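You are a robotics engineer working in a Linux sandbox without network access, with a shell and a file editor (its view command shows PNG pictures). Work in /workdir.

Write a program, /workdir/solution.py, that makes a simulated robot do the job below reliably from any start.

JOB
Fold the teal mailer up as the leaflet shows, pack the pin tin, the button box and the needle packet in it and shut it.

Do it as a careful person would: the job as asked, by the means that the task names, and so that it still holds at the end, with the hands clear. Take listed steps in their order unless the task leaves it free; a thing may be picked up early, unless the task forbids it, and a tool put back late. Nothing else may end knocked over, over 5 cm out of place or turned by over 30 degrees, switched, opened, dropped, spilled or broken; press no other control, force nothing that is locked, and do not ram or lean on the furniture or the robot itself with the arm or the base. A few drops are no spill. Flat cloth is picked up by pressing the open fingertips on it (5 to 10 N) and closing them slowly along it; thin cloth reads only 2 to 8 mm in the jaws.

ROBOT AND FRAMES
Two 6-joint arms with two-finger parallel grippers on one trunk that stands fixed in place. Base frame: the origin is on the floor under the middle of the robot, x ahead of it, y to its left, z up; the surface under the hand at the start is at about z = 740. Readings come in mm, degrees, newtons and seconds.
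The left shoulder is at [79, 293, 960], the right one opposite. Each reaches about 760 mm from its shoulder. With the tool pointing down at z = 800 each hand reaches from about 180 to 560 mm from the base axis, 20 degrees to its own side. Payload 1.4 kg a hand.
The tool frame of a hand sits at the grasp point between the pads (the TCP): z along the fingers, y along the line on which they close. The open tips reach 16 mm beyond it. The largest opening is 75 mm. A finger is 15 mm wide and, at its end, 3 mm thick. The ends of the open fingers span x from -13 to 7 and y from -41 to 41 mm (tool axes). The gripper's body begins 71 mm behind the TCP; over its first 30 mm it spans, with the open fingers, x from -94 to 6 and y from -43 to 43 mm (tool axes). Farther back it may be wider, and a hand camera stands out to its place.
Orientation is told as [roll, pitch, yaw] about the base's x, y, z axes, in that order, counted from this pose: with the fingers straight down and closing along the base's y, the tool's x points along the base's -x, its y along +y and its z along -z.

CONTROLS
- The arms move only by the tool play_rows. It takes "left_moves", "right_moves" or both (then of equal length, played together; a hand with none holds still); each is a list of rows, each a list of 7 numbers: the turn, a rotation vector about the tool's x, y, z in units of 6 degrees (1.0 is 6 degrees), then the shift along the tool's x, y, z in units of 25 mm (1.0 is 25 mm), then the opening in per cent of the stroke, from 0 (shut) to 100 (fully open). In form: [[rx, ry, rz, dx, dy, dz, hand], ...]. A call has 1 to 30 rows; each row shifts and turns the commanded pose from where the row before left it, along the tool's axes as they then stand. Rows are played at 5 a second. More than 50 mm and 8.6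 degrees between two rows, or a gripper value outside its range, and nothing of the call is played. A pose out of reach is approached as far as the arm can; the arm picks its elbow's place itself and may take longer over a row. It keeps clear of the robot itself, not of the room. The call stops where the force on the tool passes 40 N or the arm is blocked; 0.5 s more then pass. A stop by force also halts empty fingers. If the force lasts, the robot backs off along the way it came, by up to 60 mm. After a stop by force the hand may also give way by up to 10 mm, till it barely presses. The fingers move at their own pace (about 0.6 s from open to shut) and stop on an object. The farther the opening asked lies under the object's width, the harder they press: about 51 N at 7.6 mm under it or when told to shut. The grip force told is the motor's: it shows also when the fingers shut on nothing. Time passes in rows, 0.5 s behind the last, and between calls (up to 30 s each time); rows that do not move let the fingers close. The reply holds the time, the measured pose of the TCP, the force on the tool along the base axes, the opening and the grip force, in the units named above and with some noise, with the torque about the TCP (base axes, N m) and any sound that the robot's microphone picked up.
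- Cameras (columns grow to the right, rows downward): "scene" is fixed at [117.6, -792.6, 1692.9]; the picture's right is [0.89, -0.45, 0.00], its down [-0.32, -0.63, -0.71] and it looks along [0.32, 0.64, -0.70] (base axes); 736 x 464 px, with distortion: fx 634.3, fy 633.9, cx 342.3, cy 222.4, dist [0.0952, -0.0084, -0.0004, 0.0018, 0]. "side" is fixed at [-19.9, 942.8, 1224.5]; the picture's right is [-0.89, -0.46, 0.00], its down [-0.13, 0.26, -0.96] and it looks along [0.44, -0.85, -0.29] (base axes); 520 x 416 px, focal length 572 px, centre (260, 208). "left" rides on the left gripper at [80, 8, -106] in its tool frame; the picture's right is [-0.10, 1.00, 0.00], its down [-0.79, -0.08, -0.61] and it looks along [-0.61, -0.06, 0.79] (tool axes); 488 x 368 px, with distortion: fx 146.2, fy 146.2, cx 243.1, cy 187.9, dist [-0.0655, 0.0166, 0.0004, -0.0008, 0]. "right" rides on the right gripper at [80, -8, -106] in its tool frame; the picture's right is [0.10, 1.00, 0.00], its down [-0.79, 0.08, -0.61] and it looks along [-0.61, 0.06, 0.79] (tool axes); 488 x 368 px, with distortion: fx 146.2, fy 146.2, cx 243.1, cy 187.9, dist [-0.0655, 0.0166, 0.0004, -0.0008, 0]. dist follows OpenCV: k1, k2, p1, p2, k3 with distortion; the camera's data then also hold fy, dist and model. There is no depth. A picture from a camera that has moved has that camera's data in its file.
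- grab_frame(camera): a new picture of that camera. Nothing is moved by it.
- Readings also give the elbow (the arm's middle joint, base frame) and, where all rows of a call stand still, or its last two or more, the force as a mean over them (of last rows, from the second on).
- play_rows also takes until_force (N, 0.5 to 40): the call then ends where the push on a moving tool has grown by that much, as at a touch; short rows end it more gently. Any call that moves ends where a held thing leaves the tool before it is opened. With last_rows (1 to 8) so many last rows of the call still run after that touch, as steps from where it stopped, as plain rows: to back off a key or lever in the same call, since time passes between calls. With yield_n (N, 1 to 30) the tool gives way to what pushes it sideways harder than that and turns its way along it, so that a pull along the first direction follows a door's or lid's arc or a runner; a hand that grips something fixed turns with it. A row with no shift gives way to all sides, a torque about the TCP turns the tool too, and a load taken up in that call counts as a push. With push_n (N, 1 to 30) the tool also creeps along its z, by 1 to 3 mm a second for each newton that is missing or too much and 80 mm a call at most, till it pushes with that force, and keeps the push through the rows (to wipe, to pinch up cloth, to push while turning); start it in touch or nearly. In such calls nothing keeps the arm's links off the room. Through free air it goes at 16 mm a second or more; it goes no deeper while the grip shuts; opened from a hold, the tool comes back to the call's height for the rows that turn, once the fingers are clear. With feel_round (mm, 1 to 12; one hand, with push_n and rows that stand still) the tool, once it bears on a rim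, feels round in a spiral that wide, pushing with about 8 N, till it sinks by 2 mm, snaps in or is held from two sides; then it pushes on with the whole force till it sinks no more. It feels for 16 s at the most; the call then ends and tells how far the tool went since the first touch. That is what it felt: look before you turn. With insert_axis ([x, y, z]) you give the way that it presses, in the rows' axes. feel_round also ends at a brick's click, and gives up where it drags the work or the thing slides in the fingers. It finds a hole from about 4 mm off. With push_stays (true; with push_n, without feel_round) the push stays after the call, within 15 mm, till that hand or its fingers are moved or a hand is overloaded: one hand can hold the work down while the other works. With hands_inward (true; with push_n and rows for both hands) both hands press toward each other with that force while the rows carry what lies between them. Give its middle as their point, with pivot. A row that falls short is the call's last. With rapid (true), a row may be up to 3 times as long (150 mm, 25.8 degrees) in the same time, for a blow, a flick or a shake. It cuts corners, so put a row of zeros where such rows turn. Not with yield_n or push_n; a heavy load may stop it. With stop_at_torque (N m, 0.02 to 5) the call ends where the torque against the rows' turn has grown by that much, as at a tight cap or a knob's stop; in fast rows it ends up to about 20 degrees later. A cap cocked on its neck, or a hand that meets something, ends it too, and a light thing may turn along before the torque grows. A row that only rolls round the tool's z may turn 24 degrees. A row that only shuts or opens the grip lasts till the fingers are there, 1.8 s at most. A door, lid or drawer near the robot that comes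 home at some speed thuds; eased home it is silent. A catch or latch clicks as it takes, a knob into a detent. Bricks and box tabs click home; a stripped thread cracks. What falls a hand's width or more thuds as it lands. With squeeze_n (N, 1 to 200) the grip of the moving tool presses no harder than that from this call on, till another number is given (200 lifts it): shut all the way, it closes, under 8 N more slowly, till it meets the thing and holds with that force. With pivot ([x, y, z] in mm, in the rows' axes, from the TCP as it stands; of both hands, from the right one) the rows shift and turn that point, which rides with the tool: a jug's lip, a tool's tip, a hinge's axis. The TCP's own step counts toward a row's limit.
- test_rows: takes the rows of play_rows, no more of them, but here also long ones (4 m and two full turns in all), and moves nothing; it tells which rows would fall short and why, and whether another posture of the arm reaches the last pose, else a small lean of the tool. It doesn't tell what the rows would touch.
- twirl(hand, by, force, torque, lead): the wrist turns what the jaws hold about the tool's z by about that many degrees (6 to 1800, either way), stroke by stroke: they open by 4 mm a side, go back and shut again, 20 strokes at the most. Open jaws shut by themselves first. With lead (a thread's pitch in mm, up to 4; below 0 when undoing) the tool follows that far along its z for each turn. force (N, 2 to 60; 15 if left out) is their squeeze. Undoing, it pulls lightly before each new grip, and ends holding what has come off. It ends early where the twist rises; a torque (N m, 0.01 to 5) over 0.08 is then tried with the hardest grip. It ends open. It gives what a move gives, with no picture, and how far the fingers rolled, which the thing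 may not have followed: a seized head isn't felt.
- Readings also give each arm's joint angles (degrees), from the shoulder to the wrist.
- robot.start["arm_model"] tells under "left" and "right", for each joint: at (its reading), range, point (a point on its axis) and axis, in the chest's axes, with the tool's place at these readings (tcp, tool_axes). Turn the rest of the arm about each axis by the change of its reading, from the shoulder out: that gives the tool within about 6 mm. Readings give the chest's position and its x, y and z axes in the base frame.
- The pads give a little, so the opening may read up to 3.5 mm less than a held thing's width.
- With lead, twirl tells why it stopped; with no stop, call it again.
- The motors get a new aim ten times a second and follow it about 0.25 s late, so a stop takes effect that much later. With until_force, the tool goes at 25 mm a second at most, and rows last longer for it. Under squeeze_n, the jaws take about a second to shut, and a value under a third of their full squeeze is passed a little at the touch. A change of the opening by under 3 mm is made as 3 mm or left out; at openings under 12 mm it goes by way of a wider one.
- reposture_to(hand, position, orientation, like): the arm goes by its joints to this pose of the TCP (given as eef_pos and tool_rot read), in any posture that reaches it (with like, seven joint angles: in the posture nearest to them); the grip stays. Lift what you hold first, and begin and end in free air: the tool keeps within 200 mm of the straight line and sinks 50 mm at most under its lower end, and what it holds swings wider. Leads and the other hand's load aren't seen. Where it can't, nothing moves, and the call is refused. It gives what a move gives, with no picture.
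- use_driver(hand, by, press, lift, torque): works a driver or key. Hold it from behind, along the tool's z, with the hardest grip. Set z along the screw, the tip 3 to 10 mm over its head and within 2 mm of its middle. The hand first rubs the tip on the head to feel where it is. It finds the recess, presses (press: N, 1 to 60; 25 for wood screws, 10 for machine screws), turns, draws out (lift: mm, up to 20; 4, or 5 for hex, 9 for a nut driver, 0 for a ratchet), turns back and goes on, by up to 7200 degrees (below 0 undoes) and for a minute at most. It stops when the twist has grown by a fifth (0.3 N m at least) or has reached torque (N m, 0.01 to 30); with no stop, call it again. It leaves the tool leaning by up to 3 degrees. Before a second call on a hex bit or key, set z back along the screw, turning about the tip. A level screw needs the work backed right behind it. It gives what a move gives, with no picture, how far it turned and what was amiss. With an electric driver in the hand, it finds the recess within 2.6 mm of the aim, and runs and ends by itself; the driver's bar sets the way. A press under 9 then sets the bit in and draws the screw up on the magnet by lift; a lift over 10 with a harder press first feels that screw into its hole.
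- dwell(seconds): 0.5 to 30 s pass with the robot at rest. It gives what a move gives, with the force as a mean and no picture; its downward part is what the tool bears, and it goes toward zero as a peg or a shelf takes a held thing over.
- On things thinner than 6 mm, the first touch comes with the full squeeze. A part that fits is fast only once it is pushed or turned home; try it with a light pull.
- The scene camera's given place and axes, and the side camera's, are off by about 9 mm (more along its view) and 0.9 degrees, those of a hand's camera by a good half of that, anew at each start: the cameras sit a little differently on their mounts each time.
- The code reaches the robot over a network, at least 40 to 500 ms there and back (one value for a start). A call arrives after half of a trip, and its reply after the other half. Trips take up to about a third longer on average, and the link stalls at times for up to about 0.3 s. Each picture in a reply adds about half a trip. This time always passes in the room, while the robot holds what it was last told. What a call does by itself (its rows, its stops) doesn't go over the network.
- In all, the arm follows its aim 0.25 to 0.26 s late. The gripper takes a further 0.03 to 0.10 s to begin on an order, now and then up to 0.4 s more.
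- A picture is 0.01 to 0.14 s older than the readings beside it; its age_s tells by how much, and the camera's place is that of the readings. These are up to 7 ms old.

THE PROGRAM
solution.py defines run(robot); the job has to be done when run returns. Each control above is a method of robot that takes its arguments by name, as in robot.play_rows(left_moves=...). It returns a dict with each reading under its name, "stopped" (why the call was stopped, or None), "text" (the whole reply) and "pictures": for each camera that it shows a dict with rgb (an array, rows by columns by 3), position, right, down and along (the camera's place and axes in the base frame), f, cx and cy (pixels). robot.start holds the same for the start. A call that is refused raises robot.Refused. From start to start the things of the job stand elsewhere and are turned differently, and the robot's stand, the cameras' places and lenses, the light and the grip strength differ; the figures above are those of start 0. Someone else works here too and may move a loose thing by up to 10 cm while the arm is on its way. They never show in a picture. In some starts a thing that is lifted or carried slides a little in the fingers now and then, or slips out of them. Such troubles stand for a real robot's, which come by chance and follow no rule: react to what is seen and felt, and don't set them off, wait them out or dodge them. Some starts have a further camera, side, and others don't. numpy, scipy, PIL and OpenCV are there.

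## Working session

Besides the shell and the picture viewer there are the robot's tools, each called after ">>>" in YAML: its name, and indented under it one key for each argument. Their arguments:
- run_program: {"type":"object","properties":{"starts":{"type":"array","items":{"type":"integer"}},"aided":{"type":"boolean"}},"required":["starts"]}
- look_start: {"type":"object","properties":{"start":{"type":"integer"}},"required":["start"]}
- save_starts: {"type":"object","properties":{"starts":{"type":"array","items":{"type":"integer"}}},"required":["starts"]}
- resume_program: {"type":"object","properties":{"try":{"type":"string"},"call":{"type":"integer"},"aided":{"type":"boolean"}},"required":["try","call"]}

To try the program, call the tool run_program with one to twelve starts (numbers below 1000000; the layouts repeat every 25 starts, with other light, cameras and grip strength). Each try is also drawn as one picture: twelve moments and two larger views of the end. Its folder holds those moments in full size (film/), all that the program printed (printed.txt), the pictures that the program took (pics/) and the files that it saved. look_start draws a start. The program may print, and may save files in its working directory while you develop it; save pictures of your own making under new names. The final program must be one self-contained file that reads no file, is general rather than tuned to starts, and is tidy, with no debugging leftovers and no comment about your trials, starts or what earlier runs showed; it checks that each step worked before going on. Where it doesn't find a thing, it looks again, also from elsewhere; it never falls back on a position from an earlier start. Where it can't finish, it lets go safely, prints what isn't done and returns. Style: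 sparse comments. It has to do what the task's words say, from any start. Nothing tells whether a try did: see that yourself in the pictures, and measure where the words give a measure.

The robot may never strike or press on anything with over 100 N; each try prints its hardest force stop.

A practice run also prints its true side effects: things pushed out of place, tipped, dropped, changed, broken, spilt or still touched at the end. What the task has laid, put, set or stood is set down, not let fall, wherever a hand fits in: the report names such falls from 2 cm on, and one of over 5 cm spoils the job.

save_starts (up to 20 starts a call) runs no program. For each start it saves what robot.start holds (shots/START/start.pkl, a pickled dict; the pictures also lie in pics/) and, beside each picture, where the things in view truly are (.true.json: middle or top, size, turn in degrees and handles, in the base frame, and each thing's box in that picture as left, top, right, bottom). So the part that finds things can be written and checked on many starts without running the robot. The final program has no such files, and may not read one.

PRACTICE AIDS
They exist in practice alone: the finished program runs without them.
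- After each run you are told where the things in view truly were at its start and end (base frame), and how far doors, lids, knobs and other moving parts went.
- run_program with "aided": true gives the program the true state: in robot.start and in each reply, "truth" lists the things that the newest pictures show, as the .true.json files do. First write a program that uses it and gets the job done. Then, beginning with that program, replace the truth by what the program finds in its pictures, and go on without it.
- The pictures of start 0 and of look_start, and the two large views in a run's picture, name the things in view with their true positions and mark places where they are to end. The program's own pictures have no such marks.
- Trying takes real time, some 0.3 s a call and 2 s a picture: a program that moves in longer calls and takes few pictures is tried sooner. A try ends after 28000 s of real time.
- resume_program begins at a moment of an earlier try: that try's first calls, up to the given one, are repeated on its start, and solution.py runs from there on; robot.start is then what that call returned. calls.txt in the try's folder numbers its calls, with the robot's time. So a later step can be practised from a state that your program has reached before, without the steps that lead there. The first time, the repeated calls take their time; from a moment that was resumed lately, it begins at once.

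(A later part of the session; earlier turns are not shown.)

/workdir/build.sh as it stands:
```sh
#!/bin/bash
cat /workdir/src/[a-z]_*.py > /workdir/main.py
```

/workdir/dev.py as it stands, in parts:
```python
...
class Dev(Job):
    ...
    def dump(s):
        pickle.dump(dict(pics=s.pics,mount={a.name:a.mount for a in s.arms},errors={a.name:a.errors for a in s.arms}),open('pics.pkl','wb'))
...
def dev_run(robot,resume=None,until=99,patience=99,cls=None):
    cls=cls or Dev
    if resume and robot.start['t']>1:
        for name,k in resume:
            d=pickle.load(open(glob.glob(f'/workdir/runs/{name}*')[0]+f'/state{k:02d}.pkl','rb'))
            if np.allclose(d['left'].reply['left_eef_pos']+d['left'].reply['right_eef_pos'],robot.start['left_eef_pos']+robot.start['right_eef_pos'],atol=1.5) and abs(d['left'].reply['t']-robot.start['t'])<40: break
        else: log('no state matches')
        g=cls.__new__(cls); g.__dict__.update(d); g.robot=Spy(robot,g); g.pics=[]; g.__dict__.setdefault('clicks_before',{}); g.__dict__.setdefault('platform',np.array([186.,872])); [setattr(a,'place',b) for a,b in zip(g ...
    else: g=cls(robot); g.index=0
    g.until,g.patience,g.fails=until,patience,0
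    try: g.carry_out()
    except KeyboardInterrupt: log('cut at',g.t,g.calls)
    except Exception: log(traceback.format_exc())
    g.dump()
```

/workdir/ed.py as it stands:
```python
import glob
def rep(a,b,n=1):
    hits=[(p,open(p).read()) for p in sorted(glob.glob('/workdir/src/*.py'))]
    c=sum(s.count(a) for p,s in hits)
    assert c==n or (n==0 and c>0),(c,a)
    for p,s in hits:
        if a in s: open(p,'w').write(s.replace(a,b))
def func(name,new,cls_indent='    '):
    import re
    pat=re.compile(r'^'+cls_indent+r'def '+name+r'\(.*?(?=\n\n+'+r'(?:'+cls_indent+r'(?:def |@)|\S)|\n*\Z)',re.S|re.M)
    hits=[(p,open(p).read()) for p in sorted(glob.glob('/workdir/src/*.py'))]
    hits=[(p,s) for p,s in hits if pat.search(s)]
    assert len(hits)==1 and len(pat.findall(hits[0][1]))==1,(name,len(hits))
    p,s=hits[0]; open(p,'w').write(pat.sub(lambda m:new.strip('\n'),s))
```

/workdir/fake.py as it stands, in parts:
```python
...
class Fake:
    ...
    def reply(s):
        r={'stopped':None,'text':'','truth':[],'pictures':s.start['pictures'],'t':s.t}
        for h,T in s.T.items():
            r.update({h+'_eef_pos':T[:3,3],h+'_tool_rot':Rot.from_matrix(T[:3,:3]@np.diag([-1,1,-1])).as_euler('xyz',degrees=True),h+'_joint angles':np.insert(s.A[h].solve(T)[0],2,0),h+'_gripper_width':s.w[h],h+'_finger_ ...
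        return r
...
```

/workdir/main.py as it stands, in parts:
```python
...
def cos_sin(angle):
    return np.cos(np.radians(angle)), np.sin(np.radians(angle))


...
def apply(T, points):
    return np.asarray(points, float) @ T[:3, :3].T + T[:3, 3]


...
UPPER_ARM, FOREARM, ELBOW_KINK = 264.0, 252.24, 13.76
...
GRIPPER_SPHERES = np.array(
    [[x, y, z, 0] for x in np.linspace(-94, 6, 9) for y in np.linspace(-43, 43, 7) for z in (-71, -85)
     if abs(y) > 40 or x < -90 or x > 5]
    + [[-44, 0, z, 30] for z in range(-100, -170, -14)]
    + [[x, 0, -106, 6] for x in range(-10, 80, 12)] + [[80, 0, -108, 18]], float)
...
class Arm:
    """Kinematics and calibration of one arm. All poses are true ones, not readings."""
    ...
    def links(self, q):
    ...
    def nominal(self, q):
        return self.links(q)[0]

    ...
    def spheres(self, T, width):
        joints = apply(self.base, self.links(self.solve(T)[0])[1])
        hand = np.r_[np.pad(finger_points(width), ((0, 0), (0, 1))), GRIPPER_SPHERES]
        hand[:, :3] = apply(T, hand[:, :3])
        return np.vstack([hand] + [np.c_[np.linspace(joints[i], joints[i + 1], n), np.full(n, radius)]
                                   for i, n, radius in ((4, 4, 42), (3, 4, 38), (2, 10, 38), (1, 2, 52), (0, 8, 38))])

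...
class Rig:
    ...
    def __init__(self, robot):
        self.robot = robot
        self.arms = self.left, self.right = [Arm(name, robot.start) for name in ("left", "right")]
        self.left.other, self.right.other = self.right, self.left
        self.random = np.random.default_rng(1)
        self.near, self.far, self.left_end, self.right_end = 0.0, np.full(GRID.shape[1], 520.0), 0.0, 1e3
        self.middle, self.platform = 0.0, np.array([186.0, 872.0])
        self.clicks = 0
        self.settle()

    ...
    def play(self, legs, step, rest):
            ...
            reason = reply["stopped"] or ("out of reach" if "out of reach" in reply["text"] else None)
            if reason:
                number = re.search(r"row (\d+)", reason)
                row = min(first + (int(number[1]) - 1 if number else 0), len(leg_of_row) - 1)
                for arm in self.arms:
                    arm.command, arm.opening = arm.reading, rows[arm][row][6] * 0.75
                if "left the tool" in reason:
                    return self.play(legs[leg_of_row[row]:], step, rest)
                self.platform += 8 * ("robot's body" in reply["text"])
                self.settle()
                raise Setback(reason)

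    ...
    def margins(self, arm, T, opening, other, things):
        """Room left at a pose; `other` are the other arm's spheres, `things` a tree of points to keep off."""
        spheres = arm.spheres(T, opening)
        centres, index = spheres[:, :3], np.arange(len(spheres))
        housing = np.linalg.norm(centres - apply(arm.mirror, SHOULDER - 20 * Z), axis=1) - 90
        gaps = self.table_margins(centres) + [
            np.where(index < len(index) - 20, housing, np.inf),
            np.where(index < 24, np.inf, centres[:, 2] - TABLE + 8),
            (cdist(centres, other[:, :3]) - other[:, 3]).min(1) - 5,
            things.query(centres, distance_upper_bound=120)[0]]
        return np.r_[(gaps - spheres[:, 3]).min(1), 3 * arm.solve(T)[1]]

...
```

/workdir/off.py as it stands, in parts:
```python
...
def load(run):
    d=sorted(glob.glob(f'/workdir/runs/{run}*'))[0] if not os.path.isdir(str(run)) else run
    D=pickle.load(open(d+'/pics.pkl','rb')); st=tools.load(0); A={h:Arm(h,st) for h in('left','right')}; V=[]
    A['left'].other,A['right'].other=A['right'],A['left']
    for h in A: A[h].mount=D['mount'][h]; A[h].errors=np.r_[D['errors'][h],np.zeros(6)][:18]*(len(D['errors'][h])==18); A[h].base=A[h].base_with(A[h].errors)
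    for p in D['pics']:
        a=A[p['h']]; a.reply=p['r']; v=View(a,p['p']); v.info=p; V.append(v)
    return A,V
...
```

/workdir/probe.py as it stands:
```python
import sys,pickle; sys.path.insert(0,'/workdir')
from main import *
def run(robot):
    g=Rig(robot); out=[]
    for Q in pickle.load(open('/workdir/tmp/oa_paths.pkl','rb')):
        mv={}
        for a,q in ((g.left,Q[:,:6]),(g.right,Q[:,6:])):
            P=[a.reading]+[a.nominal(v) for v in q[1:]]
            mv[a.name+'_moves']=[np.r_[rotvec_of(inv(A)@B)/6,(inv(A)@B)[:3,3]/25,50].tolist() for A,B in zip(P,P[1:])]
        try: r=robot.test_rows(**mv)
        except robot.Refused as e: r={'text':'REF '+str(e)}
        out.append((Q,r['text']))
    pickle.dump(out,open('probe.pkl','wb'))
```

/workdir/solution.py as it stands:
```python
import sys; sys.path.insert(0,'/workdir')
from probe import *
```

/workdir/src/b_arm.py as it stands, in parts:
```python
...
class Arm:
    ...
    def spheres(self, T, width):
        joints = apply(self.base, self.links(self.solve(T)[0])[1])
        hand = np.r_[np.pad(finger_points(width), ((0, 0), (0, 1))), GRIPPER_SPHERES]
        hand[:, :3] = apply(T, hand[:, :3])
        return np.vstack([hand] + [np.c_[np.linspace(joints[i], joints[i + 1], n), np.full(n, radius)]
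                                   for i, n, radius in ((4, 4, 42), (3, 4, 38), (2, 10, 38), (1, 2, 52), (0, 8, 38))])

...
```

```bash
cd /workdir && cat > tmp/oa2.py <<'E'
import sys,pickle,collections; sys.path.insert(0,'/workdir')
from main import *
np.set_printoptions(precision=0,suppress=True,linewidth=200)
st=pickle.load(open('shots/0/start.pkl','rb'))
L,R=Arm('left',st),Arm('right',st)
out=pickle.load(open('runs/077_start0/probe.pkl','rb'))
def part(i,n):
    k=i-n
    for name,lo in (('upper',-8),('elbow',-10),('fore',-20),('wrist',-24),('motor',-28)):
        if k>=lo: return name
    k+=28
    if k>=-9: return 'cam'
    if k>=-14: return 'neck'
    return 'body' if k>=-len(GRIPPER_SPHERES) else 'finger'
def cl(q):
    a=L.spheres(L.nominal(q[:6]),37.5); b=R.spheres(R.nominal(q[6:]),37.5)
    D=cdist(a[:,:3],b[:,:3])-a[:,3:]-b[:,3]
    i,j=np.unravel_index(D.argmin(),D.shape)
    return D.min(),tuple(sorted([part(i,len(a)),part(j,len(b))]))
res=collections.defaultdict(list); data=[]; other=collections.Counter()
for Q,t in out:
    m=re.findall(r'row (\d+): ([^;]*); short by ([\d.]+)',t)
    if not m: other['none']+=1; data.append((Q,None)); continue
    m.sort(key=lambda x:int(x[0])); row,why,sh=m[0]; row=int(row)
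    if 'other arm' not in why or row<9: other[why+str(row<9)]+=1; continue
    c,p=cl(Q[row]); res[p].append(c); data.append((Q,row))
print(other)
for p,v in sorted(res.items(),key=lambda x:-len(x[1])): print(p,len(v),np.percentile(v,[0,25,50,75,90,100]))
pickle.dump(data,open('tmp/oa_data.pkl','wb'))
E
python3 tmp/oa2.py
```

```text
Counter({'none': 63})
('finger', 'motor') 89 [-15.  -2.   4.  13.  22.  34.]
('motor', 'motor') 66 [-13.  -7.  -3.   1.   5.  16.]
('body', 'motor') 61 [-15.  -3.   2.   8.  16.  28.]
('fore', 'motor') 37 [-15.   1.   8.  12.  22.  41.]
('cam', 'motor') 32 [-20.  -5.   3.  15.  18.  20.]
('motor', 'wrist') 29 [-5.  8. 11. 15. 17. 23.]
('finger', 'neck') 18 [-20. -13.  -8.  -2.  -0.   7.]
('finger', 'wrist') 17 [ 5.  7. 15. 20. 24. 29.]
('finger', 'fore') 13 [-6.  2.  6. 13. 16. 50.]
('cam', 'finger') 11 [-9. -6. -2.  6. 13. 15.]
('elbow', 'motor') 11 [11. 19. 29. 37. 41. 49.]
('cam', 'neck') 8 [-18. -17.  -8.  -5.  -5.  -4.]
('body', 'finger') 6 [ 2.  4.  5. 12. 17. 20.]
('cam', 'wrist') 6 [-15.  -8.   1.  10.  12.  13.]
('body', 'cam') 5 [-11. -10.  -8.  -8.  -5.  -3.]
('finger', 'finger') 4 [2. 2. 3. 4. 5. 5.]
('body', 'neck') 4 [-11.  -8.  -6.  -5.  -4.  -3.]
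('body', 'wrist') 4 [-1.  4. 12. 20. 22. 24.]
('fore', 'wrist') 4 [ 3.  3.  4. 12. 27. 37.]
('body', 'fore') 3 [ 2.  4.  7.  8.  9. 10.]
('body', 'body') 3 [ 2.  4.  5.  8.  9. 10.]
('fore', 'fore') 2 [ 7.  9. 10. 11. 12. 12.]
('cam', 'elbow') 1 [30. 30. 30. 30. 30. 30.]
('body', 'elbow') 1 [20. 20. 20. 20. 20. 20.]
('elbow', 'wrist') 1 [11. 11. 11. 11. 11. 11.]
('cam', 'fore') 1 [8. 8. 8. 8. 8. 8.]
```

```bash
cd /workdir && cat > tmp/oa3.py <<'E'
import sys,pickle,collections; sys.path.insert(0,'/workdir')
from main import *
from scipy.optimize import least_squares
np.set_printoptions(precision=0,suppress=True,linewidth=200)
st=pickle.load(open('shots/0/start.pkl','rb'))
L,R=Arm('left',st),Arm('right',st)
data=pickle.load(open('tmp/oa_data.pkl','rb'))
def frames(a,q):
    radial=np.array([*cos_sin(-q[0]),0]); normal=np.array([-radial[1],radial[0],0])
    T,j=a.links(q); j=apply(a.mirror,j); M=a.mirror
    def F(o,ang):
        c,s=cos_sin(ang); G=np.eye(4); G[:3,:3]=np.c_[radial*s+Z*c,normal,radial*c-Z*s]; G[:3,3]=o; return M@G
    G=F(j[4],q[1]+q[2]+q[3]); z=T[:3,2]; H=G.copy(); H[:3,0]=z; H[:3,1]=np.cross(G[:3,2],z)*a.side
    return np.array([F(j[0],q[1]),F(j[1],q[1]+q[2]-ELBOW_KINK),F(j[3],q[1]+q[2]+q[3]),H,T@M])
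Qs=[];sg=[]
for Q,row in data:
    if row is None: Qs.append(Q[-1]); sg.append(1)
    else: Qs+= [Q[row-1],Q[row]]; sg+=[1,-1]
sg=np.array(sg); FL=np.array([frames(L,q[:6]) for q in Qs]); FR=np.array([frames(R,q[6:]) for q in Qs])
caps=[(0,[0,0,0],[264,0,0],38),(1,[0,-30,0],[0,30,0],50),(1,[0,0,-55],[250,0,0],38),(2,[0,-10,0],[0,10,0],38),(2,[0,0,0],[74,0,0],38),(3,[0,0,0],[0,0,-50],42),(3,[0,0,0],[40,0,0],35),
 (4,[-44,0,-160],[-44,0,-95],30),(4,[-75,-25,-75],[-75,25,-75],20),(4,[-15,-25,-75],[-15,25,-75],20),(4,[-60,0,-50],[-5,0,5],22)]
idx=[c[0] for c in caps]; p0=np.array([np.r_[c[1],c[2],c[3]] for c in caps],float)
t=np.linspace(0,1,7)[:,None]
def sph(F,p):
    P=p[:,None,:3]*(1-t)+p[:,None,3:6]*t
    W=np.einsum('ncij,ckj->ncki',F[:,idx,:3,:3],P)+F[:,idx,None,:3,3]
    return W.reshape(len(F),-1,3),np.repeat(p[:,6],len(t))
def cl(p,arg=False):
    a,r=sph(FL,p); b,_=sph(FR,p)
    D=np.sqrt((a**2).sum(2)[:,:,None]+(b**2).sum(2)[:,None]-2*a@b.transpose(0,2,1))-r[:,None]-r
    return D.reshape(len(D),-1).argmin(1) if arg else D.min((1,2))
p=p0.copy()
for it in range(14):
    k=cl(p,True); i,j=np.divmod(k,len(caps)*len(t)); n=np.arange(len(k))
    def f(x):
        q=x.reshape(p0.shape); a,r=sph(FL,q); b,_=sph(FR,q)
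        c=np.linalg.norm(a[n,i]-b[n,j],axis=1)-r[i]-r[j]
        return np.r_[np.minimum(c*sg,0),(x-p0.ravel())/12,(x-p.ravel())/4]
    p=least_squares(f,p.ravel(),max_nfev=4).x.reshape(p0.shape)
    c=cl(p); print(it,np.percentile(c[sg<0],[50,90,99,100]),np.percentile(c[sg>0],[0,1,10,50]))
print(np.c_[idx,p]); k=cl(p,True); print(np.bincount(np.r_[np.divmod(k,len(caps)*len(t))]//len(t)))
E
time python3 tmp/oa3.py
```

```text
Traceback (most recent call last):
  File "/workdir/tmp/oa3.py", line 34, in <module>
    k=cl(p,True); i,j=np.divmod(k,len(caps)*len(t)); n=np.arange(len(k))
  File "/workdir/tmp/oa3.py", line 29, in cl
    a,r=sph(FL,p); b,_=sph(FR,p)
        ~~~^^^^^^
  File "/workdir/tmp/oa3.py", line 26, in sph
    W=np.einsum('ncij,ckj->ncki',F[:,idx,:3,:3],P)+F[:,idx,None,:3,3]
      ~~~~~~~~~~~~~~~~~~~~~~~~~~~~~~~~~~~~~~~~~~~~^~~~~~~~~~~~~~~~~~~
ValueError: operands could not be broadcast together with shapes (937,11,7,3) (11,937,1,3) 

real	0m0.711s
user	0m0.829s
sys	0m0.072s
```

```bash
cd /workdir && sed -i 's/+F\[:,idx,None,:3,3\]/+F[:,idx][:,:,None,:3,3]/; s/F\[:,idx,:3,:3\]/F[:,idx][...,:3,:3]/' tmp/oa3.py && time python3 tmp/oa3.py
```

```text
0 [-10.   6.  24.  41.] [-42. -38. -24.  -6.]
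1 [-5.  5. 16. 24.] [-48. -31. -17.  -2.]
2 [-5.  4. 14. 18.] [-45. -25. -13.  -1.]
3 [-4.  5. 13. 16.] [-37. -23.  -8.   0.]
4 [-3.  5. 12. 14.] [-26. -17.  -7.   1.]
5 [-3.  5. 13. 15.] [-18. -12.  -6.   1.]
6 [-2.  5. 13. 16.] [-17. -11.  -5.   1.]
7 [-2.  5. 13. 15.] [-17. -12.  -5.   2.]
8 [-2.  5. 13. 16.] [-17. -12.  -5.   2.]
9 [-2.  5. 13. 16.] [-17. -12.  -5.   2.]
10 [-2.  5. 12. 16.] [-17. -13.  -5.   2.]
11 [-2.  4. 12. 16.] [-19. -12.  -5.   2.]
12 [-2.  5. 12. 16.] [-17. -12.  -5.   1.]
13 [-2.  4. 12. 17.] [-18. -12.  -4.   2.]
[[   0.    0.    0.    0.  264.    0.    0.   38.]
 [   1.   41.  -25.  -39.  -11.   16.    4.   56.]
 [   1.   39.   26.  -59.  239.    9.    4.   47.]
 [   2.   17.   -0.   -3.   -7.   -5.    4.   45.]
 [   2.  -63.   11.   51.   60.   -5.   -8.   31.]
 [   3.   -5.  -12.    6.   -4.   -4.  -64.   39.]
 [   3.   28.   31.   23.   48.   32.  -25.    6.]
 [   4.  -47.    4. -167.  -58.  -16.  -96.    7.]
 [   4.  -93.  -62.  -62.  -93.   57.  -58.    5.]
 [   4.  -29.  -65.  -61.  103.   14. -129.    4.]
 [   4.  -24.  -60.  -24.   14.   34.   42.    7.]]
[  0  48  79 237  49 653 122  21 287 232 146]
real	1m30.230s
user	1m26.358s
sys	0m8.410s
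```

```bash
cd /workdir && python3 - <<'E'
from ed import *
rep("((4, 4, 42), (3, 4, 38), (2, 10, 38), (1, 2, 52), (0, 8, 38))","((4, 4, 42), (3, 4, 43), (2, 10, 46), (1, 2, 75), (0, 8, 38))")
E
./build.sh; python3 tmp/oa2.py | head -14; (./dr 0 3 8 19 > tmp/dr1.txt & ./dr 1 5 14 21 > tmp/dr2.txt; wait; cat tmp/dr1.txt tmp/dr2.txt)
```

```text
Counter({'none': 63})
('finger', 'motor') 58 [-15.  -2.   4.  14.  23.  29.]
('fore', 'motor') 55 [-23.  -6.   2.   6.  12.  15.]
('body', 'motor') 51 [-15.  -3.   3.   8.  22.  28.]
('motor', 'motor') 42 [-13.  -9.  -5.  -2.   1.   4.]
('motor', 'wrist') 35 [-9. -3.  2.  5.  9. 15.]
('finger', 'fore') 28 [-14.  -3.   0.   8.  14.  21.]
('cam', 'motor') 27 [-20.  -5.   3.  15.  17.  20.]
('finger', 'wrist') 24 [-13.  -6.   4.   7.  15.  21.]
('finger', 'neck') 18 [-20. -13.  -8.  -2.  -0.   7.]
('elbow', 'motor') 13 [-12.  -4.   8.  18.  20.  26.]
('body', 'wrist') 11 [-5. -1.  0.  3.  4.  7.]
('cam', 'fore') 9 [-16.   0.   2.   2.   7.  13.]
('cam', 'finger') 8 [-9. -8. -3. -1.  3.  8.]
== start 0
total 1020.4000000000542
== start 3
total 1026.600000000056
== start 8
total 991.4000000000507
== start 19
total 1000.8000000000526
== start 1
total 998.4000000000513
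== start 5
fold the back wall 92s cpu 3 looks4 r~reel=3 l:table=-13 r~things=4 r:reel=-2[fold_back_wall1514, take_lid1484, -24,41,117,36,27,-20]
total 1037.000000000057
== start 14
total 1009.000000000052
== start 21
total 1033.8000000000552
```

```bash
cd /workdir && python3 - <<'E'
from ed import *
rep("self.middle, self.platform = 0.0, np.array([186.0, 872.0])","self.middle, self.platform, self.berth = 0.0, np.array([186.0, 872.0]), 5")
rep('''                self.platform += 8 * ("robot's body" in reply["text"])
''','''                self.platform += 8 * ("robot's body" in reply["text"])
                self.berth += 8 * ("other arm" in reply["text"])
''')
rep("- other[:, 3]).min(1) - 5,","- other[:, 3]).min(1) - self.berth,")
E
sed -i "s/g.__dict__.setdefault('clicks_before',{});/g.__dict__.setdefault('berth',5);/" dev.py
./sol "patience=4"; ./dr 0; cat solution.py
```

```text
== start 0
total 1020.4000000000542
import sys; sys.path.insert(0,'/workdir')
from dev import *
def run(robot): dev_run(robot,patience=4)
```

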